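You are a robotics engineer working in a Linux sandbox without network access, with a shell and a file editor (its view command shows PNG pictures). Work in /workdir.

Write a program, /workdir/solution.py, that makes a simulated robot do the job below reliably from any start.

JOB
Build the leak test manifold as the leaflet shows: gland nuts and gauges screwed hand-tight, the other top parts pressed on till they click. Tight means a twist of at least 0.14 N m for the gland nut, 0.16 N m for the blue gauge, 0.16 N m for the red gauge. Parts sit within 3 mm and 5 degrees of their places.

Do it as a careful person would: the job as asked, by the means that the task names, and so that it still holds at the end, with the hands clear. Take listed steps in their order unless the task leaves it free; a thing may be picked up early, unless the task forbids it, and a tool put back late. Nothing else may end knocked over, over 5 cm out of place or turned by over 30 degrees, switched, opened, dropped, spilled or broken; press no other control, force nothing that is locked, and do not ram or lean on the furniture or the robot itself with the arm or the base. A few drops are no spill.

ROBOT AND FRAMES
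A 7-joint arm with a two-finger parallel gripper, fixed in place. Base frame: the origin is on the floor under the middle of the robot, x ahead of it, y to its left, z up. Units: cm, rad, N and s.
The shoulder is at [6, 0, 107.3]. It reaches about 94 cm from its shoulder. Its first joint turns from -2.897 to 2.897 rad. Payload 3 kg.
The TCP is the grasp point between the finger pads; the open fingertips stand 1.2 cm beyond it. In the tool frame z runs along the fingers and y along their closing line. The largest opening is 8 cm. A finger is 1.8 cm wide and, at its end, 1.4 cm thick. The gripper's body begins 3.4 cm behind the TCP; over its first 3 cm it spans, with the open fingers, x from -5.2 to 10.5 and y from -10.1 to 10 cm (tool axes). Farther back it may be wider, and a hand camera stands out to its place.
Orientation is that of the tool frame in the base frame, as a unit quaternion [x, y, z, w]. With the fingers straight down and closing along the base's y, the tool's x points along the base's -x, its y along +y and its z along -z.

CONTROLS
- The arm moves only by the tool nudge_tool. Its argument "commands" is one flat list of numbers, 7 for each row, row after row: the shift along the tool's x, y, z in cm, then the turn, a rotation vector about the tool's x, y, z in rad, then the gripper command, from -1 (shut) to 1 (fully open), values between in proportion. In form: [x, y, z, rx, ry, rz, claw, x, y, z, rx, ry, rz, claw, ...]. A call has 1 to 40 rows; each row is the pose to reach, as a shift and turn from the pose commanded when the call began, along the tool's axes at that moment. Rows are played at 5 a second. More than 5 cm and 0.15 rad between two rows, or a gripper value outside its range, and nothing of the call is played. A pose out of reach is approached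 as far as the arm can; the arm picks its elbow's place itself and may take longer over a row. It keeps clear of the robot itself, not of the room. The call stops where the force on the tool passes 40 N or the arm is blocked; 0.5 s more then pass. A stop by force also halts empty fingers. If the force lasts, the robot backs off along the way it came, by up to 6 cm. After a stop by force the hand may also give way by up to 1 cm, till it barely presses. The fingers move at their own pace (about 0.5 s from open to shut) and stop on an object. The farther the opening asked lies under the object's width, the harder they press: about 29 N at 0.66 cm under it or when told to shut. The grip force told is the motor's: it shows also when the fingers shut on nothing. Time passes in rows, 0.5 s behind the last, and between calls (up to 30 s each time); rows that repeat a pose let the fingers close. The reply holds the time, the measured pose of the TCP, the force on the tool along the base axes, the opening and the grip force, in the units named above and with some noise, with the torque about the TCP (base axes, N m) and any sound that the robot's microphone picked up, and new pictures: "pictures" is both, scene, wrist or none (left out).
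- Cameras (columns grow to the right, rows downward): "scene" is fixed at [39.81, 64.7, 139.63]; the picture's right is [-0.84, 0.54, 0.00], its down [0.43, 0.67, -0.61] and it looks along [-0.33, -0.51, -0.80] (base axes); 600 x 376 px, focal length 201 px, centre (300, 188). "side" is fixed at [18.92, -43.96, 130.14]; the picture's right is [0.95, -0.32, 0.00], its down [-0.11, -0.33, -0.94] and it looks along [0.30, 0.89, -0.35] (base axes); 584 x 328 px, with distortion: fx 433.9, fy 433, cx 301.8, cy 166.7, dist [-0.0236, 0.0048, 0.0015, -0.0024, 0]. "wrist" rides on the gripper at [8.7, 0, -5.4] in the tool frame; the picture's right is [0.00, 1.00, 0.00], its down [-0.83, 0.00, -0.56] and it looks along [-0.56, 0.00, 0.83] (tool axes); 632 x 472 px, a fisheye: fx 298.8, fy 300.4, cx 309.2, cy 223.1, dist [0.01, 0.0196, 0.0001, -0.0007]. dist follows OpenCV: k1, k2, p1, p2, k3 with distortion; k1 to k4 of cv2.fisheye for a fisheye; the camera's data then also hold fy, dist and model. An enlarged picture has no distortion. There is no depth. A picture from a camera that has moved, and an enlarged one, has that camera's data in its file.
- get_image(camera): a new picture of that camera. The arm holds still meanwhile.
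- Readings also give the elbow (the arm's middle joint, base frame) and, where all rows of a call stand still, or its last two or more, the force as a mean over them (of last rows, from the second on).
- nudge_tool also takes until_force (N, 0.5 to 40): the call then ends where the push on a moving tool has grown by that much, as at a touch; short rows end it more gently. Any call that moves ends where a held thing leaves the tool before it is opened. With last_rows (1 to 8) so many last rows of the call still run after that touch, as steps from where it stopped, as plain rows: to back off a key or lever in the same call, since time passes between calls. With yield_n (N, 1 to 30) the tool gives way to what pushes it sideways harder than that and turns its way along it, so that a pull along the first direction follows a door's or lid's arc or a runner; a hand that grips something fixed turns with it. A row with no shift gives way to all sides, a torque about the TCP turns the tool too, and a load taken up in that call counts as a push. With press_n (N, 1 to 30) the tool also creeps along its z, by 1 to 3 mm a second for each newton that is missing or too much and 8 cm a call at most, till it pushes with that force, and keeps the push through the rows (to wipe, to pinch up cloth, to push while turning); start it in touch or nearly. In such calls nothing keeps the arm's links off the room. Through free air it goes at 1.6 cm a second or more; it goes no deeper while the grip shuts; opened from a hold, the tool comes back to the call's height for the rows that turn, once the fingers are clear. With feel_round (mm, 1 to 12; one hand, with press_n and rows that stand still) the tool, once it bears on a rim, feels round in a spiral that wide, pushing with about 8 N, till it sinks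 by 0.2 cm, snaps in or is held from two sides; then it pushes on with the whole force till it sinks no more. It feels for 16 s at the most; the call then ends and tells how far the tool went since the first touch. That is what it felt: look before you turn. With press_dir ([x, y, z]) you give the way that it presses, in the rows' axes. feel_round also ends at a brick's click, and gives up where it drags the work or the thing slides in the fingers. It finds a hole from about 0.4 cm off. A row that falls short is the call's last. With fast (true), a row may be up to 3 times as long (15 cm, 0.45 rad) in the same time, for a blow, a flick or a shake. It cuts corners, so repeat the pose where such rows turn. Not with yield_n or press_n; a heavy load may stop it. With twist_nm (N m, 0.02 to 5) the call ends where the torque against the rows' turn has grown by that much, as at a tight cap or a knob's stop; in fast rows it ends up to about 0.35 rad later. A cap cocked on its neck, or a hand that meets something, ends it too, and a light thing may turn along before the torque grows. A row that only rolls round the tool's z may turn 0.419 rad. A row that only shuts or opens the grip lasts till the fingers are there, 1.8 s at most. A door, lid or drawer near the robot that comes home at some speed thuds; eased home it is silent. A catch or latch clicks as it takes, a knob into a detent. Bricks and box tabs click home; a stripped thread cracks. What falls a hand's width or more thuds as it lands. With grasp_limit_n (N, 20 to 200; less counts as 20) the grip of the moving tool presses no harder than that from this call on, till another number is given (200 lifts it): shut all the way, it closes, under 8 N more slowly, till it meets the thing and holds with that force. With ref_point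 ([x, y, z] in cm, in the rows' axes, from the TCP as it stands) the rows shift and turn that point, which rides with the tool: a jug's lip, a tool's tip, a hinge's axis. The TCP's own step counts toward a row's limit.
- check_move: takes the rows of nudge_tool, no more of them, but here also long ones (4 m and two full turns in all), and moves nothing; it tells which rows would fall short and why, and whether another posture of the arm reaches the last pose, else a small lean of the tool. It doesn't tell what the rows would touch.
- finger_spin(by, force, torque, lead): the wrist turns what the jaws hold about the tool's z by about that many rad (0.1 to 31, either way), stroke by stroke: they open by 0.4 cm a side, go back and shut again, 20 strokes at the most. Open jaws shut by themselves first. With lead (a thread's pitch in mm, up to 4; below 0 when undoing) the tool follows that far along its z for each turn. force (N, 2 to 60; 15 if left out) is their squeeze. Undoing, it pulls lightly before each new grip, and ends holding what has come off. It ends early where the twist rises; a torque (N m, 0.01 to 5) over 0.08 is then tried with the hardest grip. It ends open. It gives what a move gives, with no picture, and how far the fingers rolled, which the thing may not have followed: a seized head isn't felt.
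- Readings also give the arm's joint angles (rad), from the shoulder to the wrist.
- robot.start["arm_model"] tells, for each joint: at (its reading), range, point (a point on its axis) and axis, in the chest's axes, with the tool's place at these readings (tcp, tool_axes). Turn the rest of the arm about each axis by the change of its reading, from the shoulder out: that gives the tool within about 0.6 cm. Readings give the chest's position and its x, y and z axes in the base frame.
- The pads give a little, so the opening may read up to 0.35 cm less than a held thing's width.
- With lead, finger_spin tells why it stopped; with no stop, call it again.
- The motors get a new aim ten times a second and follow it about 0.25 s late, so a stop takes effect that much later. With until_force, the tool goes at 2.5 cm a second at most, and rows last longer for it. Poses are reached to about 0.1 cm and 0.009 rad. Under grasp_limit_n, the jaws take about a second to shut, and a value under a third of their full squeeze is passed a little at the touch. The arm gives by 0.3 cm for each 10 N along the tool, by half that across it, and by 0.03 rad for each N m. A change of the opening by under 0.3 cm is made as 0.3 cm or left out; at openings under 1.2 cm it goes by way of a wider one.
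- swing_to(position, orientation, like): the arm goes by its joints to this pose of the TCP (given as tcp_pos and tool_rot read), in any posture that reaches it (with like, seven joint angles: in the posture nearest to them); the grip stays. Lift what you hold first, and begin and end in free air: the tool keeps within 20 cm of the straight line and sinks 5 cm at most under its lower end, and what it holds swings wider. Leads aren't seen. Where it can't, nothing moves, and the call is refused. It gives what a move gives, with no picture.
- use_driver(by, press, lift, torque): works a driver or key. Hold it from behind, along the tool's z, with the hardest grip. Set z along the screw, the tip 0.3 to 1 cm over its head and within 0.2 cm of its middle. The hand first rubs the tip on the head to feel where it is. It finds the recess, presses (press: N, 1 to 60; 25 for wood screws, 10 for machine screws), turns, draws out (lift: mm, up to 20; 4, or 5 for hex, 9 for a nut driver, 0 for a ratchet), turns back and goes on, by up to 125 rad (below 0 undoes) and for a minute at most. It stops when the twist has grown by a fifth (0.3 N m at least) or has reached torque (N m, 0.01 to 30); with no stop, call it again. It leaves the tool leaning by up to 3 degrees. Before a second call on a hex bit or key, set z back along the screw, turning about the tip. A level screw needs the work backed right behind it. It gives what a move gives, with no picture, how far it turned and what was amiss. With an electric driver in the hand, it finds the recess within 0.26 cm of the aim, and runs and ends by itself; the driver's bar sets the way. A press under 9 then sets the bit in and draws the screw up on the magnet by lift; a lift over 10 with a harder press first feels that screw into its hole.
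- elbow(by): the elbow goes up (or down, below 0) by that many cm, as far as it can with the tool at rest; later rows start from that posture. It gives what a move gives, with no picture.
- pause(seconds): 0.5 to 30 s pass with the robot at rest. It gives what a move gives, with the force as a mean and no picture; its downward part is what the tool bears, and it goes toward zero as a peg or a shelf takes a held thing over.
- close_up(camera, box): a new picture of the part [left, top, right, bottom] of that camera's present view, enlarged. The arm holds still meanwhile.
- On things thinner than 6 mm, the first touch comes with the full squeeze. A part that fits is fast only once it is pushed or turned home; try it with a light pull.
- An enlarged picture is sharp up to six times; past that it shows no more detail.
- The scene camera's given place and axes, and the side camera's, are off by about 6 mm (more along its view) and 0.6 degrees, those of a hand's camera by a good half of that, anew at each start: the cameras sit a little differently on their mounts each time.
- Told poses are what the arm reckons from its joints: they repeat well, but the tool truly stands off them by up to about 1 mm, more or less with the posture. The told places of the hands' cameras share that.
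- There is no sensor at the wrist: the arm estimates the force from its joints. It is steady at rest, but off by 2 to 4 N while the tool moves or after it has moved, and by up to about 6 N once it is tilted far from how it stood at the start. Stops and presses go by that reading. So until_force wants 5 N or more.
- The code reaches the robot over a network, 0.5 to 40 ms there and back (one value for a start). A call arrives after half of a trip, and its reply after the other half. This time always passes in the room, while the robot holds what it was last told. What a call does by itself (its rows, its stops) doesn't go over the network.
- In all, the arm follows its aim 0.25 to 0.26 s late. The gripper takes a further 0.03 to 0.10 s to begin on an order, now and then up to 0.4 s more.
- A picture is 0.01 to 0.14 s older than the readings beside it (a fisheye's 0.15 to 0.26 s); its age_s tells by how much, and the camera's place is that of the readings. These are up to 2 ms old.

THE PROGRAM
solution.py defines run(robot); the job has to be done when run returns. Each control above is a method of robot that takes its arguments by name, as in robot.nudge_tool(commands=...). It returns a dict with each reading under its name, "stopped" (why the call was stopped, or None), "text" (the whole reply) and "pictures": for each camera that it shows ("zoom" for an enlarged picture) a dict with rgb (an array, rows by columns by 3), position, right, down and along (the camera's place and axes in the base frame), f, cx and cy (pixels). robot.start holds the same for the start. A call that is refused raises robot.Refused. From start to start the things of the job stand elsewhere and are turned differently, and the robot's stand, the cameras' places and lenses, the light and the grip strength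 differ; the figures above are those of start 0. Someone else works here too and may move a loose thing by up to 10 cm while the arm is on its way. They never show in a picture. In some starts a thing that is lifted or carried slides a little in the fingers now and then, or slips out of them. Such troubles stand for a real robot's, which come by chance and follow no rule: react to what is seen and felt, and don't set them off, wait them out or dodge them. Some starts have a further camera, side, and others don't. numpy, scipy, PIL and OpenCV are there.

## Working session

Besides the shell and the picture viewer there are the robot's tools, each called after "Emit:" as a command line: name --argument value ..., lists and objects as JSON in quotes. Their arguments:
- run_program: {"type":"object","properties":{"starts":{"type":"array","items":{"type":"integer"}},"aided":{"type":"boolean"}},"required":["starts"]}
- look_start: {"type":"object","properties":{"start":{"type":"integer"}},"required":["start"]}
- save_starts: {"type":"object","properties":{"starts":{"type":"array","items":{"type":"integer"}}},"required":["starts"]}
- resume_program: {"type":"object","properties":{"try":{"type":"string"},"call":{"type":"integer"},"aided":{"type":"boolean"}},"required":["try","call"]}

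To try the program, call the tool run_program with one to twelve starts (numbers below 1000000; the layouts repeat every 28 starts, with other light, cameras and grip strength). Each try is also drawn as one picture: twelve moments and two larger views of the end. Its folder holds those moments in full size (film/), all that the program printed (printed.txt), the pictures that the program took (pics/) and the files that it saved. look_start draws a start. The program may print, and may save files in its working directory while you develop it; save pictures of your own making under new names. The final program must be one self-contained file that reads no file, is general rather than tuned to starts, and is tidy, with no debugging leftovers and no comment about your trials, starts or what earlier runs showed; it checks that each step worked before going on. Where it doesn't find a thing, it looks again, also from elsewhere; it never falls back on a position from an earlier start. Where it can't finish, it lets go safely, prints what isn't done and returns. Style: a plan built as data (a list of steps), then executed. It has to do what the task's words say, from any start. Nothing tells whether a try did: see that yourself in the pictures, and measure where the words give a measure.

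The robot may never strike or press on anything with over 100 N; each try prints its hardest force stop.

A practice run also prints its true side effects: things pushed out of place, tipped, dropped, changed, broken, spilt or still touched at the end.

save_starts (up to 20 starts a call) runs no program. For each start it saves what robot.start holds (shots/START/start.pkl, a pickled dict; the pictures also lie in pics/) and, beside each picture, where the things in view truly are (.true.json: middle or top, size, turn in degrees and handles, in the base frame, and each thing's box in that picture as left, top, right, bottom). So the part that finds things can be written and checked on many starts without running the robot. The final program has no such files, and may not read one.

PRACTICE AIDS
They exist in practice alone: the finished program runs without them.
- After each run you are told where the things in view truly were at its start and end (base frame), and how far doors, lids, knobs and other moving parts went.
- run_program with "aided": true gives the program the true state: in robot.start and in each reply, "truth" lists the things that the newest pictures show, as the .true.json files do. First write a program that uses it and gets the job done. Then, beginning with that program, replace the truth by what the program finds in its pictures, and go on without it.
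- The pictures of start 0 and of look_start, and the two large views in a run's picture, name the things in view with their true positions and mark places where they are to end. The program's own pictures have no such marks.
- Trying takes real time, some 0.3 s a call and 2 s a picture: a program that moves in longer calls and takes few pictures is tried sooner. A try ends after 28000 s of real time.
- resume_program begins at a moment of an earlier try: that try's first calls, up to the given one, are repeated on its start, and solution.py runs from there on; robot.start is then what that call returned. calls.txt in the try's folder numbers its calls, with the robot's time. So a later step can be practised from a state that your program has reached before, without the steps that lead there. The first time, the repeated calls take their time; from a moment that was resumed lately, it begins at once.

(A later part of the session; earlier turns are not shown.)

Emit:
run_program --starts '[5,10,12,14,15,16,17,18]' --aided true

```text
start 5: the program ran to its end; ended at 1350 s after 586 calls; force stops 0; side effects: tm coupler red on the floor; picture: runs/027_start5/film.png
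truly, at the start (base frame, cm): valve seat middle [63.5, 55.5, 84.8], turned 149.0 degrees; valve spindle middle [42.9, 16.9, 85.9], turned 24.0 degrees; valve seat middle [57.3, 56.5, 84.8], turned 3.0 degrees; valve spindle middle [50.9, 3.8, 84.6], turned 166.0 degrees; valve spindle middle [48.8, 34.6, 85.9], turned -135.0 degrees; gauze strainer middle [68.8, 45.5, 85.3], turned 47.0 degrees; gland nut middle [46.7, 62.2, 84.9], turned 76.0 degrees; gland nut middle [45.0, 42.0, 84.9], turned -35.0 degrees; gland nut middle [40.0, 55.4, 84.9], turned 32.0 degrees; sight ring middle [51.0, 55.8, 84.9], turned -94.0 degrees; safety vent middle [38.9, 40.1, 84.9], turned -66.0 degrees; blue gauge middle [44.3, 8.2, 86.4], turned 16.0 degrees; red gauge middle [54.2, 12.5, 87.1], turned -90.0 degrees; blue coupler middle [45.9, 55.4, 85.4], turned 100.0 degrees; red coupler middle [59.4, 66.5, 85.5], turned -139.0 degrees; blue handwheel middle [42.2, 47.5, 85.2], turned 83.0 degrees
truly, at the end (base frame, cm): valve seat middle [56.7, 37.0, 87.4], turned 131.0 degrees; valve spindle middle [56.7, 46.0, 89.7], turned 38.0 degrees; valve seat middle [56.7, 46.0, 87.4], turned 10.0 degrees; valve spindle middle [56.7, 28.0, 89.7], turned -60.0 degrees; valve spindle middle [56.7, 37.0, 89.7], turned -135.0 degrees; gauze strainer middle [62.3, 37.0, 87.9], turned 46.0 degrees; gland nut middle [56.7, 28.0, 89.3], turned 76.0 degrees; gland nut middle [56.7, 46.0, 89.3], turned -29.0 degrees; gland nut middle [56.7, 37.0, 89.3], turned 31.0 degrees; sight ring middle [62.3, 37.0, 89.3], turned -91.0 degrees; safety vent middle [56.7, 32.5, 89.6], turned -1.0 degrees; blue gauge middle [62.3, 42.8, 89.9], turned 21.0 degrees; red gauge middle [62.3, 31.2, 89.9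], turned -83.0 degrees; blue coupler middle [62.3, 48.3, 90.9], turned 152.0 degrees; red coupler middle [41.4, 90.1, 1.4], turned 173.0 degrees; blue handwheel middle [42.2, 47.5, 85.2], turned 83.0 degrees
Setback: the red coupler has slipped out
Not done, as no red coupler is to be seen: red coupler, blue handwheel, yellow handwheel, red handwheel

start 10: the program ran to its end; ended at 1402 s after 641 calls; force stops 1, the hardest at 40 N; side effects: none; picture: runs/027_start10/film.png
truly, at the start (base frame, cm): valve seat middle [18.4, 47.3, 84.8], turned -109.0 degrees; valve spindle middle [39.8, 40.0, 85.9], turned -56.0 degrees; valve seat middle [16.0, 66.3, 84.8], turned -138.0 degrees; valve spindle middle [13.2, 45.4, 85.9], turned -116.0 degrees; valve seat middle [5.2, 57.9, 84.8], turned 93.0 degrees; valve spindle middle [59.2, 36.2, 84.6], turned 45.0 degrees; gauze strainer middle [-0.8, 65.1, 85.3], turned -63.0 degrees; gland nut middle [3.3, 61.7, 84.9], turned -140.0 degrees; gland nut middle [18.3, 70.5, 84.9], turned -129.0 degrees; gland nut middle [14.0, 54.8, 84.9], turned -30.0 degrees; sight ring middle [35.9, 58.9, 84.9], turned 136.0 degrees; safety vent middle [46.6, 43.8, 84.9], turned 169.0 degrees; blue gauge middle [47.1, 29.7, 86.4], turned -27.0 degrees; red gauge middle [33.6, 22.5, 86.4], turned 80.0 degrees; blue coupler middle [1.7, 51.1, 85.4], turned 120.0 degrees; red coupler middle [14.0, 78.5, 85.5], turned -108.0 degrees
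truly, at the end (base frame, cm): valve seat middle [28.1, 52.1, 87.4], turned -110.0 degrees; valve spindle middle [21.7, 58.5, 89.7], turned -53.0 degrees; valve seat middle [21.7, 58.5, 87.4], turned -140.0 degrees; valve spindle middle [28.1, 52.1, 89.7], turned -127.0 degrees; valve seat middle [34.4, 45.7, 87.4], turned 63.0 degrees; valve spindle middle [34.4, 45.8, 89.7], turned 76.0 degrees; gauze strainer middle [32.1, 56.1, 87.9], turned -62.0 degrees; gland nut middle [28.1, 52.1, 89.3], turned -132.0 degrees; gland nut middle [34.4, 45.7, 89.3], turned 166.0 degrees; gland nut middle [21.7, 58.5, 89.3], turned -30.0 degrees; sight ring middle [32.0, 56.1, 89.3], turned 137.0 degrees; safety vent middle [31.3, 48.9, 89.6], turned -48.0 degrees; blue gauge middle [27.9, 60.2, 89.9], turned 11.0 degrees; red gauge middle [36.1, 52.0, 89.9], turned 103.0 degrees; blue coupler middle [24.1, 64.1, 90.9], turned 108.0 degrees; red coupler middle [40.0, 48.1, 90.9], turned 166.0 degrees
Setback: the fingers have missed the valve seat
The manifold is built.

start 12: the program ran to its end; ended at 1421 s after 638 calls; force stops 0; side effects: none; picture: runs/027_start12/film.png
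truly, at the start (base frame, cm): valve seat middle [55.5, -9.4, 84.8], turned 12.0 degrees; valve spindle middle [81.3, -3.3, 85.9], turned -97.0 degrees; valve seat middle [62.9, -33.9, 84.8], turned 3.0 degrees; valve spindle middle [58.4, -18.5, 85.9], turned 99.0 degrees; valve seat middle [48.9, -20.4, 84.8], turned 145.0 degrees; valve spindle middle [51.7, -18.1, 85.9], turned -22.0 degrees; gauze strainer middle [78.2, 11.2, 85.3], turned -158.0 degrees; gland nut middle [64.9, -6.4, 84.9], turned -164.0 degrees; gland nut middle [92.6, -9.0, 84.9], turned 82.0 degrees; gland nut middle [76.5, 3.5, 84.9], turned -141.0 degrees; sight ring middle [72.3, -1.4, 84.9], turned 93.0 degrees; safety vent middle [57.9, -23.3, 84.9], turned -42.0 degrees; blue gauge middle [55.6, -38.0, 87.1], turned -135.0 degrees; red gauge middle [52.4, -26.4, 86.4], turned 126.0 degrees; blue coupler middle [74.0, 8.0, 85.4], turned -152.0 degrees; red coupler middle [88.2, -3.4, 85.5], turned -67.0 degrees
truly, at the end (base frame, cm): valve seat middle [69.8, -17.5, 87.4], turned 4.0 degrees; valve spindle middle [63.4, -23.9, 89.7], turned -96.0 degrees; valve seat middle [63.4, -23.9, 87.4], turned 20.0 degrees; valve spindle middle [69.8, -17.5, 89.7], turned 103.0 degrees; valve seat middle [76.2, -11.1, 87.4], turned 147.0 degrees; valve spindle middle [76.2, -11.1, 89.7], turned -21.0 degrees; gauze strainer middle [73.7, -21.4, 87.9], turned -158.0 degrees; gland nut middle [63.4, -23.8, 89.3], turned -164.0 degrees; gland nut middle [76.2, -11.1, 89.3], turned 165.0 degrees; gland nut middle [69.8, -17.5, 89.3], turned -151.0 degrees; sight ring middle [73.8, -21.4, 89.3], turned 92.0 degrees; safety vent middle [66.6, -20.6, 89.6], turned -151.0 degrees; blue gauge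 middle [77.9, -17.3, 89.9], turned -113.0 degrees; red gauge middle [69.7, -25.5, 89.9], turned 130.0 degrees; blue coupler middle [81.7, -13.4, 90.9], turned 63.0 degrees; red coupler middle [65.8, -29.4, 90.9], turned 79.0 degrees
The manifold is built.

start 14: the program ran to its end; ended at 1430 s after 676 calls; force stops 1, the hardest at 40 N; side effects: none; picture: runs/027_start14/film.png
truly, at the start (base frame, cm): valve spindle middle [20.9, -46.2, 85.9], turned 22.0 degrees; valve seat middle [55.9, -48.6, 84.8], turned 113.0 degrees; valve spindle middle [26.4, -44.6, 85.9], turned 5.0 degrees; valve seat middle [51.1, -38.1, 84.8], turned 115.0 degrees; valve spindle middle [38.4, -44.6, 85.9], turned 66.0 degrees; gauze strainer middle [38.7, -62.7, 85.3], turned 120.0 degrees; gland nut middle [62.0, -55.5, 84.9], turned 153.0 degrees; gland nut middle [61.3, -47.1, 84.9], turned 10.0 degrees; gland nut middle [29.3, -39.9, 84.9], turned 22.0 degrees; sight ring middle [43.8, -41.4, 84.9], turned -88.0 degrees; safety vent middle [17.8, -33.4, 84.9], turned -116.0 degrees; blue gauge middle [19.9, -39.2, 86.4], turned 88.0 degrees; red gauge middle [8.9, -66.5, 86.6], turned -4.0 degrees; blue coupler middle [57.2, -34.3, 85.4], turned 35.0 degrees; red coupler middle [65.0, -36.3, 85.5], turned 168.0 degrees; blue handwheel middle [41.6, -35.0, 85.2], turned -39.0 degrees
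truly, at the end (base frame, cm): valve spindle middle [28.0, -51.7, 89.7], turned 23.0 degrees; valve seat middle [37.0, -51.7, 87.4], turned 111.0 degrees; valve spindle middle [37.0, -51.7, 89.7], turned 7.0 degrees; valve seat middle [46.0, -51.7, 87.4], turned 119.0 degrees; valve spindle middle [46.0, -51.7, 89.7], turned 65.0 degrees; gland nut middle [37.0, -51.7, 89.3], turned 150.0 degrees; gland nut middle [46.0, -51.7, 89.3], turned 0.0 degrees; gland nut middle [28.0, -51.7, 89.3], turned 15.0 degrees; sight ring middle [37.0, -57.3, 89.3], turned -88.0 degrees; safety vent middle [32.5, -51.7, 89.6], turned -40.0 degrees; blue gauge middle [42.8, -57.3, 89.9], turned 97.0 degrees; red gauge middle [31.2, -57.3, 89.9], turned 73.0 degrees; blue coupler middle [48.3, -57.3, 90.9], turned 11.0 degrees; red coupler middle [25.7, -57.3, 90.9], turned 35.0 degrees; blue handwheel middle [46.0, -51.7, 91.0], turned -39.0 degrees; yellow handwheel middle [37.0, -51.7, 91.0], turned -8.0 degrees
Setback: something is in the way
Setback: something is in the way
Setback: the blue gauge doesn't go in
Setback: the blue coupler has slipped out
Setback: something is in the way
The manifold is built.

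start 15: the program ran to its end; ended at 1405 s after 643 calls; force stops 1, the hardest at 40 N; side effects: none; picture: runs/027_start15/film.png
truly, at the start (base frame, cm): valve seat middle [43.8, 42.2, 84.8], turned -161.0 degrees; valve spindle middle [47.3, 41.7, 85.9], turned 11.0 degrees; valve seat middle [52.4, 23.6, 84.8], turned 22.0 degrees; valve spindle middle [56.0, 64.0, 85.9], turned 71.0 degrees; valve spindle middle [43.2, 52.8, 85.9], turned 61.0 degrees; gauze strainer middle [48.8, 71.8, 85.3], turned 121.0 degrees; gland nut middle [45.0, 58.3, 84.9], turned -146.0 degrees; gland nut middle [60.7, 65.1, 84.9], turned -164.0 degrees; gland nut middle [49.1, 64.5, 84.9], turned 137.0 degrees; sight ring middle [39.1, 54.9, 84.9], turned -178.0 degrees; safety vent middle [38.9, 38.9, 84.9], turned -160.0 degrees; blue gauge middle [51.5, 30.4, 86.4], turned 162.0 degrees; red gauge middle [44.9, 13.2, 86.4], turned 144.0 degrees; blue coupler middle [67.7, 47.0, 85.4], turned 148.0 degrees; red coupler middle [49.7, 47.1, 85.5], turned 93.0 degrees; blue handwheel middle [43.2, 32.8, 85.2], turned -54.0 degrees
truly, at the end (base frame, cm): valve seat middle [56.7, 33.0, 87.4], turned -170.0 degrees; valve spindle middle [56.7, 33.0, 89.7], turned 8.0 degrees; valve seat middle [56.7, 51.0, 87.4], turned 22.0 degrees; valve spindle middle [56.7, 51.0, 89.7], turned 69.0 degrees; valve spindle middle [56.7, 42.0, 89.7], turned 60.0 degrees; gauze strainer middle [62.3, 42.0, 87.9], turned 89.0 degrees; gland nut middle [56.7, 51.0, 89.3], turned -150.0 degrees; gland nut middle [56.7, 33.0, 89.3], turned 149.0 degrees; gland nut middle [56.7, 42.0, 89.3], turned 135.0 degrees; sight ring middle [62.3, 42.0, 89.3], turned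 -178.0 degrees; safety vent middle [56.7, 37.5, 89.6], turned 62.0 degrees; blue gauge middle [62.3, 47.8, 89.9], turned 168.0 degrees; red gauge middle [62.3, 36.2, 89.9], turned 165.0 degrees; blue coupler middle [62.3, 53.3, 90.9], turned 23.0 degrees; red coupler middle [62.3, 30.7, 90.9], turned -77.0 degrees; blue handwheel middle [56.7, 51.0, 91.0], turned -54.0 degrees
The manifold is built.

start 16: the program ran to its end; ended at 1496 s after 693 calls; force stops 1, the hardest at 40 N; side effects: none; picture: runs/027_start16/film.png
truly, at the start (base frame, cm): valve seat middle [60.1, 30.5, 84.8], turned -20.0 degrees; valve spindle middle [52.2, 21.6, 85.9], turned -44.0 degrees; valve seat middle [47.4, 29.0, 84.8], turned -89.0 degrees; valve spindle middle [69.1, 50.1, 85.9], turned 31.0 degrees; valve spindle middle [53.1, 32.1, 85.9], turned 165.0 degrees; gauze strainer middle [67.8, 62.6, 85.2], turned -123.0 degrees; gland nut middle [56.3, 38.2, 84.9], turned -178.0 degrees; gland nut middle [49.7, 52.8, 84.9], turned 7.0 degrees; gland nut middle [53.7, 26.6, 84.9], turned -75.0 degrees; sight ring middle [57.6, 59.6, 84.9], turned -62.0 degrees; safety vent middle [77.9, 20.1, 84.9], turned 104.0 degrees; blue gauge middle [68.5, 15.0, 86.4], turned -10.0 degrees; red gauge middle [77.3, 2.8, 86.4], turned 5.0 degrees; blue coupler middle [63.6, 55.0, 85.4], turned 4.0 degrees; red coupler middle [70.7, 55.7, 85.5], turned 138.0 degrees; blue handwheel middle [56.3, 45.9, 85.2], turned -175.0 degrees
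truly, at the end (base frame, cm): valve seat middle [66.7, 41.0, 87.4], turned -24.0 degrees; valve spindle middle [66.7, 32.0, 89.7], turned -45.0 degrees; valve seat middle [66.7, 32.0, 87.4], turned -84.0 degrees; valve spindle middle [66.7, 23.0, 89.7], turned 25.0 degrees; valve spindle middle [66.7, 41.0, 89.7], turned 173.0 degrees; gauze strainer middle [72.3, 32.0, 87.9], turned -154.0 degrees; gland nut middle [66.7, 41.0, 89.3], turned 180.0 degrees; gland nut middle [66.7, 23.0, 89.3], turned -1.0 degrees; gland nut middle [66.7, 32.0, 89.3], turned -75.0 degrees; sight ring middle [72.3, 32.0, 89.3], turned -61.0 degrees; safety vent middle [66.7, 27.5, 89.6], turned -179.0 degrees; blue gauge middle [72.3, 37.8, 89.9], turned -4.0 degrees; red gauge middle [72.3, 26.2, 89.9], turned 10.0 degrees; blue coupler middle [72.3, 43.3, 90.9], turned 131.0 degrees; red coupler middle [72.3, 20.7, 90.9], turned 156.0 degrees; blue handwheel middle [66.7, 41.0, 91.0], turned -175.0 degrees
The manifold is built.

start 17: the program ran to its end; ended at 1394 s after 633 calls; force stops 1, the hardest at 40 N; side effects: none; picture: runs/027_start17/film.png
truly, at the start (base frame, cm): valve seat middle [31.1, 44.1, 84.8], turned -129.0 degrees; valve spindle middle [54.1, 26.5, 85.9], turned 48.0 degrees; valve seat middle [69.6, 38.4, 84.8], turned 102.0 degrees; valve spindle middle [59.9, 48.7, 85.9], turned 49.0 degrees; valve seat middle [58.1, 21.6, 84.8], turned -102.0 degrees; valve spindle middle [54.0, 32.2, 85.9], turned 137.0 degrees; gauze strainer middle [42.9, 54.3, 85.3], turned 172.0 degrees; gland nut middle [57.7, 28.6, 84.9], turned 51.0 degrees; gland nut middle [40.6, 64.4, 84.9], turned 87.0 degrees; gland nut middle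 [47.1, 20.3, 84.9], turned 159.0 degrees; sight ring middle [40.6, 40.5, 84.9], turned 172.0 degrees; safety vent middle [41.8, 32.4, 84.9], turned -69.0 degrees; blue gauge middle [82.7, 19.3, 86.6], turned -138.0 degrees; red gauge middle [61.3, 10.4, 86.4], turned -64.0 degrees; blue coupler middle [48.8, 27.5, 85.4], turned 20.0 degrees; red coupler middle [36.5, 48.2, 85.5], turned -1.0 degrees
truly, at the end (base frame, cm): valve seat middle [50.0, 44.3, 87.4], turned -129.0 degrees; valve spindle middle [62.8, 31.6, 89.7], turned 51.0 degrees; valve seat middle [62.7, 31.6, 87.4], turned 117.0 degrees; valve spindle middle [56.4, 38.0, 89.7], turned 51.0 degrees; valve seat middle [56.4, 37.9, 87.4], turned -98.0 degrees; valve spindle middle [50.0, 44.3, 89.7], turned 143.0 degrees; gauze strainer middle [60.3, 41.9, 87.9], turned 173.0 degrees; gland nut middle [50.0, 44.3, 89.3], turned 44.0 degrees; gland nut middle [56.4, 38.0, 89.3], turned 89.0 degrees; gland nut middle [62.7, 31.6, 89.3], turned 151.0 degrees; sight ring middle [60.3, 41.9, 89.3], turned 172.0 degrees; safety vent middle [59.5, 34.8, 89.6], turned 15.0 degrees; blue gauge middle [56.2, 46.0, 89.9], turned -38.0 degrees; red gauge middle [64.4, 37.8, 89.9], turned -57.0 degrees; blue coupler middle [52.3, 49.9, 90.9], turned 134.0 degrees; red coupler middle [68.3, 33.9, 90.9], turned 157.0 degrees
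The manifold is built.

start 18: the program ran to its end; ended at 1308 s after 598 calls; force stops 0; side effects: none; picture: runs/027_start18/film.png
truly, at the start (base frame, cm): valve seat middle [44.0, 38.9, 84.8], turned 93.0 degrees; valve spindle middle [39.8, 58.0, 85.9], turned 178.0 degrees; valve seat middle [49.5, 21.5, 84.8], turned -48.0 degrees; valve spindle middle [39.0, 8.4, 85.9], turned -117.0 degrees; valve seat middle [69.3, 26.6, 84.7], turned 106.0 degrees; valve spindle middle [47.0, 44.7, 85.9], turned 126.0 degrees; gauze strainer middle [39.4, 48.0, 85.3], turned -88.0 degrees; gland nut middle [54.4, 52.3, 84.9], turned 34.0 degrees; gland nut middle [45.7, 56.1, 84.9], turned -15.0 degrees; gland nut middle [46.3, 27.9, 84.9], turned 56.0 degrees; sight ring middle [67.0, 47.9, 84.9], turned -82.0 degrees; safety vent middle [46.2, 14.0, 84.9], turned 107.0 degrees; blue gauge middle [66.0, 15.4, 86.4], turned -36.0 degrees; red gauge middle [54.2, 7.5, 87.1], turned -90.0 degrees; blue coupler middle [67.3, 37.6, 85.4], turned -134.0 degrees; red coupler middle [63.4, 57.2, 85.5], turned -61.0 degrees
truly, at the end (base frame, cm): valve seat middle [56.7, 41.0, 87.4], turned 85.0 degrees; valve spindle middle [56.7, 32.0, 89.7], turned 180.0 degrees; valve seat middle [56.7, 32.0, 87.4], turned -50.0 degrees; valve spindle middle [56.7, 23.0, 89.7], turned -113.0 degrees; valve seat middle [56.7, 23.0, 87.4], turned 110.0 degrees; valve spindle middle [56.7, 41.0, 89.7], turned 122.0 degrees; gauze strainer middle [62.3, 32.0, 87.9], turned -88.0 degrees; gland nut middle [56.7, 32.0, 89.3], turned 30.0 degrees; gland nut middle [56.7, 41.0, 89.3], turned -15.0 degrees; gland nut middle [56.7, 23.0, 89.3], turned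 61.0 degrees; sight ring middle [62.3, 32.0, 89.3], turned -82.0 degrees; safety vent middle [56.7, 27.5, 89.6], turned -55.0 degrees; blue gauge middle [62.3, 37.8, 89.9], turned -30.0 degrees; red gauge middle [62.3, 26.2, 89.9], turned -66.0 degrees; blue coupler middle [62.3, 43.3, 90.9], turned -97.0 degrees; red coupler middle [62.3, 20.7, 90.9], turned 69.0 degrees
The manifold is built.
```

```bash
cd /workdir; awk '/== 15/,0' runs/027_start5/log.txt | cut -c1-230 | head -40; tail -n +1 runs/027_start5/calls.txt | sed -n '520,548p' | cut -c1-200
```

```text
== 15 red coupler call 472 clock 1170.0 real 1078
  inspect red coupler [-29.6  -0.3] z85.56 tilt 90 q0.63 moved 0.2  err [-0.09 -0.02  0.06] tilt 90
  pick pitch 90 lean 30 cost 5.2 w 4.60 held [0.  0.  0.4] rough
     #478 nudge until_f=10.0 [59.1, 66.39, 85.9] F [0.9, 1.9, 0.3] w 5.76  
     #480 nudge [59.17, 66.32, 85.89] F [0.4, 2.0, -0.6] w 4.56  
     #481 nudge until_f=14.0 [59.14, 66.32, 86.87] F [0.8, 1.1, -1.4] w 4.56  
  set_down
     #486 nudge until_f=10.0 [43.88, 63.39, 86.58] F [1.0, 1.0, -1.7] w 4.56  
     #490 nudge until_f=7.0 [43.86, 63.35, 86.04] F [0.2, -0.1, 2.7] w 4.56 row 7: TOUCH 
  inspect red coupler [-26.7 -15.9] z85.57 tilt 90 q0.70 moved 0.4  err [ 0.09  0.05 -0.03] tilt 90
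  pick pitch 59 lean 30 cost 2.6 w 2.70 held [-0.62  0.    1.07] 
     #496 nudge until_f=10.0 [42.98, 62.94, 86.21] F [1.2, 2.2, 0.8] w 3.88  
     #500 nudge [42.91, 62.87, 86.23] F [0.2, 2.6, -0.6] w 2.56  
     #501 nudge until_f=14.0 [42.88, 62.91, 87.21] F [-0.1, 1.6, -2.3] w 2.56  
  set_down
     #505 elbow by=10 [44.33, 62.77, 89.73] F [-1.6, 0.7, -0.4] w 2.6  {'out of reach, ': 'row 1'}
     #506 nudge until_f=10.0 [44.18, 62.71, 88.09] F [-1.3, 2.5, 0.9] w 2.6  
     #508 nudge until_f=7.0 [44.23, 62.77, 87.49] F [-2.5, 0.2, 5.8] w 2.6  
  inspect red coupler [-26.6 -16. ] z86.50 tilt 0 q0.65 moved 0.4  err [-0.13 -0.09  0.  ] tilt 0
  pick pitch 0 lean 0 cost 0.1 w 2.70 held [0.   0.   0.95] 
     #514 nudge until_f=10.0 [43.61, 63.47, 87.44] F [0.3, 1.1, 1.8] w 3.8  
     #518 nudge [43.58, 63.55, 87.43] F [-0.3, 1.6, 1.8] w 2.6  
     #519 nudge until_f=14.0 [43.56, 63.51, 88.49] F [0.4, 1.2, -1.3] w 2.6  
  insert
     #521 nudge [43.58, 63.56, 96.97] F [-0.4, 1.4, 1.0] w 0.0 row 3: the held thing left the tool 
  !! the red coupler has slipped out
  recover
     #522 nudge until_f=14.0 [43.57, 63.6, 97.95] F [-0.9, 2.6, -1.3] w 0.0  {'heard': 'thud, thud'}
  scan [-26.6 -16. ] 13.0 0.15 [('red coupler', 1)] []
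  scan [-26.6 -16. ] 7.0 0.15 [('red coupler', 1)] []
  scan [0. 0.] 6.5 0.15 [('red coupler', 1)] []
  scan [-9. -0.] 6.5 0.15 [('red coupler', 1)] []
  scan [9. 0.] 6.5 0.15 [('red coupler', 1)] []
  scan [ -0. -13.] 13.0 0.0 [('red coupler', 1)] []
  scan [-0.  5.] 13.0 0.0 [('red coupler', 1)] []
  scan [ 22. -13.] 13.0 0.0 [('red coupler', 1)] []
  scan [22.  5.] 13.0 0.0 [('red coupler', 1)] []
  scan [-22. -13.] 13.0 0.0 [('red coupler', 1)] []
  scan [-22.   5.] 13.0 0.0 [('red coupler', 1)] []
  scan [-26. -18.] 8.0 0.3 [('red coupler', 1)] []
520 1253.7 s nudge_tool
521 1254.8 s nudge_tool
522 1256.4 s nudge_tool
523 1257.5 s nudge_tool
524 1263.7 s nudge_tool
525 1265.8 s nudge_tool
526 1265.9 s close_up
527 1268.3 s nudge_tool
528 1268.3 s close_up
529 1271.2 s nudge_tool
530 1271.2 s close_up
531 1273.9 s nudge_tool
532 1274.0 s close_up
533 1276.8 s nudge_tool
534 1276.8 s close_up
535 1279.0 s nudge_tool
536 1279.0 s close_up
537 1283.9 s nudge_tool
538 1283.9 s close_up
539 1287.5 s nudge_tool
540 1287.5 s close_up
541 1291.2 s nudge_tool
542 1291.2 s close_up
543 1295.4 s nudge_tool
544 1295.5 s close_up
545 1298.3 s nudge_tool
546 1298.4 s close_up
547 1301.3 s nudge_tool
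548 1301.4 s close_up
```

```bash
cd /workdir && awk '/== 12/,/== 16/' runs/027_start14/log.txt | cut -c1-210
```

```text
== 12 blue gauge call 344 clock 730.0 real 734
  inspect blue gauge [ 17.2 -15.3] z86.39 tilt 0 q0.84 moved 0.1  err [-0.    0.03 -0.01] tilt 0
  pick pitch 0 lean 0 cost 0.0 w 5.20 held [0.   0.   0.92] 
     #348 nudge until_f=10.0 [19.94, -39.18, 87.38] F [-0.2, 0.9, 0.4] w 6.42  
     #352 nudge [19.85, -39.27, 87.3] F [-0.7, 0.4, -0.2] w 5.18  
     #353 nudge until_f=14.0 [19.85, -39.24, 88.32] F [-0.4, -0.7, -0.4] w 5.12  
  insert
     #358 nudge until_f=10.0 [42.7, -57.35, 92.27] F [0.9, -4.7, -1.2] w 5.12  
     #362 nudge until_f=7.0 [42.7, -57.35, 92.26] F [-0.4, 1.0, -0.4] w 5.12 row 4: TOUCH 
     #363 nudge press_n=8 feel_ro=3.5 [42.7, -57.35, 92.26] F [-0.3, 1.1, -0.4] w 5.12 row 3: it sank and bears again, or is held from two sides {'the tool went ': [0.0, 0.0, 0.0]}
     #364 nudge until_f=7.0 [42.7, -57.35, 92.26] F [-0.5, 1.4, 0.1] w 5.12 row 4: TOUCH 
     #365 nudge press_n=8 feel_ro=3.5 [42.7, -57.35, 92.25] F [-0.7, 0.5, 0.2] w 5.12 row 3: it sank and bears again, or is held from two sides {'the tool went ': [0.0, 0.0, 0.0]}
     #366 nudge until_f=7.0 [42.7, -57.35, 92.25] F [-0.7, 0.9, 0.6] w 5.12 row 5: TOUCH 
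     #367 nudge press_n=12 feel_ro=3.5 [42.7, -57.35, 92.25] F [-0.3, 1.0, -0.4] w 5.12 row 3: it sank and bears again, or is held from two sides {'the tool went ': [0.0, 0.0, 0.0]}
     #368 nudge until_f=7.0 [42.7, -57.35, 92.25] F [-0.6, 0.7, -0.3] w 5.12 row 4: TOUCH 
     #369 nudge press_n=16 feel_ro=3.5 [42.7, -57.35, 92.25] F [-1.2, -0.4, 0.2] w 5.12 row 3: it sank and bears again, or is held from two sides {'the tool went ': [0.0, 0.0, 0.0]}
     #370 nudge until_f=7.0 [42.7, -57.35, 92.25] F [-1.1, 0.3, 0.3] w 5.12 row 4: TOUCH 
  !! the blue gauge doesn't go in
  recover
     #371 nudge until_f=14.0 [42.72, -57.38, 93.23] F [0.5, 0.0, -1.8] w 5.12  
  put_aside
  set_down
     #375 nudge until_f=10.0 [61.94, -51.12, 88.32] F [-2.3, 0.3, 3.6] w 5.12  
     #379 nudge until_f=7.0 [62.03, -51.15, 88.3] F [-1.6, 2.0, 1.7] w 5.12 row 4: TOUCH 
  inspect blue gauge [-25.1  -3.5] z86.39 tilt 0 q0.83 moved 1.0  err [ 0.04  0.09 -0.01] tilt 0
  pick pitch 0 lean 0 cost 0.0 w 5.20 held [0.   0.   0.92] 
     #385 nudge until_f=10.0 [62.15, -51.05, 87.3] F [-0.8, -0.4, -0.8] w 6.32  
     #388 nudge [62.16, -51.0, 87.3] F [-0.8, -0.6, -1.0] w 5.14  
     #389 nudge until_f=14.0 [62.14, -50.97, 88.26] F [0.1, 0.1, -3.1] w 5.14  
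  insert
     #394 nudge until_f=10.0 [42.89, -57.25, 92.05] F [-0.2, 1.2, -0.4] w 5.14  
     #396 nudge until_f=7.0 [42.89, -57.22, 91.23] F [0.1, 1.1, 0.4] w 5.14 row 8: TOUCH 
  screw
     #399 finge by=25.0 lead=1.5 torque=0.25 [42.86, -57.26, 92.45] F [0.3, 0.9, -1.8] w 6.5  {'fingers rolled': 16.057, 'strokes': 6}
     #400 finge by=13.94 lead=1.5 torque=0.25 [42.84, -57.26, 92.42] F [0.0, 1.0, -1.0] w 6.5 the twist at the wrist rose to the torque asked for {'fingers rolled': 2.374, 'strokes': 3}
== 13 red gauge call 401 clock 899.3 real 871
  inspect red gauge [28.1 12. ] z86.58 tilt 89 q0.76 moved 0.0  err [ 0.09  0.04 -0.02] tilt 90
  pick pitch -90 lean 0 cost 3.4 w 5.20 held [0.67 0.   0.45] 
     #405 nudge until_f=10.0 [8.91, -67.06, 86.95] F [-0.7, 1.6, -0.7] w 6.5  
     #409 nudge [8.95, -67.07, 87.05] F [-0.4, 0.7, -1.4] w 5.09  
     #410 nudge until_f=14.0 [8.95, -67.06, 88.04] F [-0.7, 0.1, -3.8] w 5.09  
  set_down
     #415 nudge until_f=10.0 [61.63, -45.43, 87.8] F [0.0, 1.9, -1.6] w 5.09  
     #419 nudge until_f=7.0 [61.61, -45.44, 87.25] F [-0.2, 2.4, -0.3] w 5.09 row 7: TOUCH 
  inspect red gauge [-24.8  -9.5] z86.83 tilt 90 q0.78 moved 0.2  err [-0.02  0.02  0.03] tilt 90
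  pick pitch -37 lean 52 cost 2.0 w 5.20 held [0.4 0.  1.1] 
     #425 nudge until_f=10.0 [61.08, -45.7, 87.16] F [0.1, 0.1, -1.6] w 6.29  
     #427 nudge [61.1, -45.8, 87.16] F [-0.5, 0.6, -1.5] w 5.15  
     #428 nudge until_f=14.0 [61.14, -45.77, 88.13] F [0.4, 0.8, -3.9] w 5.15  
  set_down
     #434 nudge until_f=10.0 [61.85, -45.26, 88.02] F [-0.7, 1.7, -1.0] w 5.15  
     #438 nudge until_f=7.0 [61.85, -45.34, 87.55] F [-1.3, 2.0, -0.1] w 5.15 row 8: TOUCH 
  inspect red gauge [-25.   -9.4] z86.40 tilt 0 q0.77 moved 0.0  err [ 0.05 -0.05 -0.  ] tilt 0
  pick pitch 0 lean 0 cost 0.1 w 5.20 held [0.   0.   1.92] 
     #445 nudge until_f=10.0 [62.05, -45.08, 88.32] F [-0.7, 0.1, -0.8] w 6.35  
     #446 nudge [62.04, -45.08, 88.33] F [-0.5, 0.2, -0.8] w 5.1  
     #447 nudge until_f=14.0 [62.12, -45.06, 89.33] F [-1.0, 0.3, -2.9] w 5.1  
  insert
     #452 nudge until_f=10.0 [31.28, -57.27, 93.12] F [-0.2, 1.7, -0.9] w 5.1  
     #456 nudge until_f=7.0 [31.23, -57.3, 92.29] F [0.1, 0.9, -0.1] w 5.1 row 7: TOUCH 
  screw
     #461 finge by=25.0 lead=1.5 torque=0.25 [31.28, -57.29, 92.49] F [0.6, 0.8, -1.8] w 6.51  {'fingers rolled': 17.104, 'strokes': 6}
     #462 finge by=12.9 lead=1.5 torque=0.25 [31.23, -57.27, 92.44] F [-0.1, 0.7, -0.9] w 6.5 the twist at the wrist rose to the torque asked for {'fingers rolled': 1.518, 'strokes': 3}
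== 14 blue coupler call 463 clock 1078.2 real 1013
  inspect blue coupler [-20.  -20.2] z85.40 tilt 89 q0.67 moved 0.2  err [-0.12  0.04 -0.  ] tilt 90
  pick pitch 59 lean 29 cost 3.3 w 2.40 held [-0.55  0.    1.2 ] 
     #469 nudge until_f=10.0 [57.94, -33.62, 86.09] F [-0.4, 0.5, -2.0] w 3.6  
     #473 nudge [57.94, -33.61, 86.12] F [-0.4, 0.2, -2.3] w 2.27  
     #474 nudge until_f=14.0 [57.94, -33.62, 87.1] F [-1.9, 0.9, -3.4] w 2.27  
  set_down
     #478 nudge [56.62, -36.09, 96.08] F [0.2, 1.2, -1.3] w 0.0 row 6: the held thing left the tool {'heard': 'thud'}
  !! the blue coupler has slipped out
  recover
     #479 nudge until_f=14.0 [56.63, -36.05, 97.11] F [-0.1, 0.6, -1.8] w 0.0  
  scan [-19.6 -18.4] 13.0 0.15 [] []
  inspect blue coupler [-15.4 -15.4] z85.40 tilt 90 q0.68 moved 0.1  err [-0.02  0.03  0.  ] tilt 90
  pick pitch -37 lean 52 cost 3.0 w 2.40 held [-0.01  0.    1.14] 
     #486 nudge until_f=10.0 [53.2, -38.56, 86.15] F [-0.9, 0.2, -1.5] w 3.6  
     #490 nudge [53.29, -38.52, 86.07] F [-0.5, 0.3, -1.4] w 2.3  
     #491 nudge until_f=14.0 [53.26, -38.5, 87.01] F [-0.8, 0.7, -2.6] w 2.3  
  set_down
     #494 elbow by=10 [54.47, -38.32, 89.51] F [-0.6, 0.6, -1.2] w 2.3  
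     #495 nudge until_f=10.0 [54.48, -38.36, 88.05] F [0.1, 1.3, -1.5] w 2.3  
     #498 nudge until_f=7.0 [54.45, -38.34, 87.34] F [-1.3, 0.9, 2.7] w 2.3  
  inspect blue coupler [-18.1 -16.4] z86.51 tilt 0 q0.66 moved 0.2  err [0.02 0.05 0.01] tilt 0
  pick pitch 0 lean 0 cost 0.1 w 2.40 held [0.   0.   0.95] 
     #505 nudge until_f=10.0 [55.17, -38.06, 87.46] F [-1.4, 0.9, -0.5] w 3.5  
     #509 nudge [55.09, -38.1, 87.46] F [-1.8, 1.0, -0.8] w 2.3  
     #510 nudge until_f=14.0 [55.11, -38.06, 88.46] F [-0.8, 1.0, -2.0] w 2.3  
  insert
     #514 nudge until_f=10.0 [48.3, -57.27, 93.78] F [-0.7, 0.5, -1.7] w 2.3  
     #515 nudge until_f=7.0 [48.33, -57.31, 92.0] F [-0.6, -0.2, -0.2] w 2.3 row 17: TOUCH 
  click
     #518 nudge [48.33, -57.32, 95.06] F [-0.6, -0.2, -1.0] w 0.0  
     #522 nudge until_f=7.0 [48.38, -57.25, 94.53] F [-0.6, 0.2, 1.2] w 0.0 row 7: TOUCH 
     #523 nudge press_n=18 [48.44, -57.34, 94.53] F [-1.9, 1.8, 17.8] w 0.0  
     #524 nudge press_n=26 [48.37, -57.29, 94.42] F [-1.0, 0.9, 1.1] w 0.0 row 2: the force on the tool passed its limit at 40 N (the readings are from after the stop) {'heard': 'snap'}
     #525 nudge until_f=14.0 [48.47, -57.33, 95.38] F [-1.1, 0.9, -2.3] w 0.0  
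== 15 red coupler call 526 clock 1187.7 real 1103
  inspect red coupler [-28.  -18.3] z85.55 tilt 89 q0.67 moved 0.1  err [0.07 0.09 0.05] tilt 90
  pick pitch 59 lean 29 cost 2.5 w 2.70 held [-0.62  0.    1.07] 
     #530 nudge until_f=10.0 [64.04, -36.03, 86.17] F [-0.3, 2.3, 0.1] w 3.9  
     #534 nudge [63.99, -35.95, 86.17] F [-0.2, 0.7, -0.1] w 2.59  
     #535 nudge until_f=14.0 [64.02, -35.94, 87.17] F [0.4, 1.1, -2.4] w 2.59  
  set_down
     #538 nudge until_f=10.0 [63.57, -37.61, 89.53] F [-0.3, 1.1, -1.7] w 0.96 row 3: TOUCH 
  !! something is in the way
  recover
     #539 nudge until_f=14.0 [63.52, -37.55, 90.55] F [-1.3, 0.8, -2.4] w 0.96  
  put_aside
  set_down
     #542 nudge until_f=10.0 [62.22, -38.69, 86.73] F [-0.2, 0.6, -1.4] w 0.96  
     #546 nudge until_f=7.0 [62.25, -38.79, 85.88] F [0.1, -0.1, -1.3] w 0.96  
  inspect red coupler [-27.4 -17.7] z85.54 tilt 87 q0.71 moved 1.9  err [0.05 0.07 0.04] tilt 90
  pick pitch 59 lean 27 cost 1.9 w 2.70 held [-0.72  0.    0.9 ] 
     #552 nudge until_f=10.0 [63.74, -37.54, 86.0] F [-0.2, 0.2, -0.6] w 3.86  
     #553 nudge [63.73, -37.54, 86.0] F [-0.2, 0.4, -0.6] w 2.59  
     #554 nudge until_f=14.0 [63.74, -37.52, 87.02] F [-0.3, 1.0, -2.2] w 2.59  
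  set_down
     #557 nudge until_f=10.0 [63.21, -37.62, 88.16] F [-0.8, 1.0, -1.1] w 2.59  
     #561 nudge until_f=7.0 [63.14, -37.64, 87.57] F [-0.8, 2.5, 1.3] w 2.59 row 8: TOUCH 
  inspect red coupler [-26.1 -16.5] z86.50 tilt 0 q0.60 moved 0.2  err [0.09 0.03 0.  ] tilt 0
  pick pitch 0 lean 0 cost 0.1 w 2.70 held [0.   0.   0.95] 
     #568 nudge until_f=10.0 [63.19, -37.95, 87.47] F [0.4, 1.2, -0.5] w 3.79  
     #569 nudge [63.2, -37.95, 87.46] F [0.4, 1.0, -0.5] w 2.62  
     #570 nudge until_f=14.0 [63.18, -37.9, 88.49] F [0.1, 1.5, -3.4] w 2.62  
  insert
     #575 nudge until_f=10.0 [25.78, -57.26, 93.72] F [-0.8, 1.4, -0.9] w 2.62  
     #579 nudge until_f=7.0 [25.77, -57.25, 91.99] F [0.2, -0.3, -1.1] w 2.62 row 14: TOUCH 
  click
     #582 nudge [25.76, -57.24, 95.07] F [-0.5, -0.4, -1.6] w 0.0  
     #586 nudge until_f=7.0 [25.75, -57.29, 94.56] F [0.1, 0.2, 0.0] w 0.0 row 8: TOUCH 
     #587 nudge press_n=18 [25.78, -57.36, 94.53] F [-1.3, 2.6, 16.7] w 0.0  
     #588 nudge press_n=26 [25.75, -57.29, 94.44] F [-0.6, 6.3, 25.4] w 0.0  {'heard': 'snap'}
     #589 nudge until_f=14.0 [25.75, -57.29, 94.44] F [-0.4, 2.7, 6.3] w 0.0  
     #590 nudge until_f=14.0 [25.77, -57.25, 95.15] F [-1.0, -0.3, -1.1] w 0.0  
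== 16 blue handwheel call 591 clock 1296.8 real 1199
```

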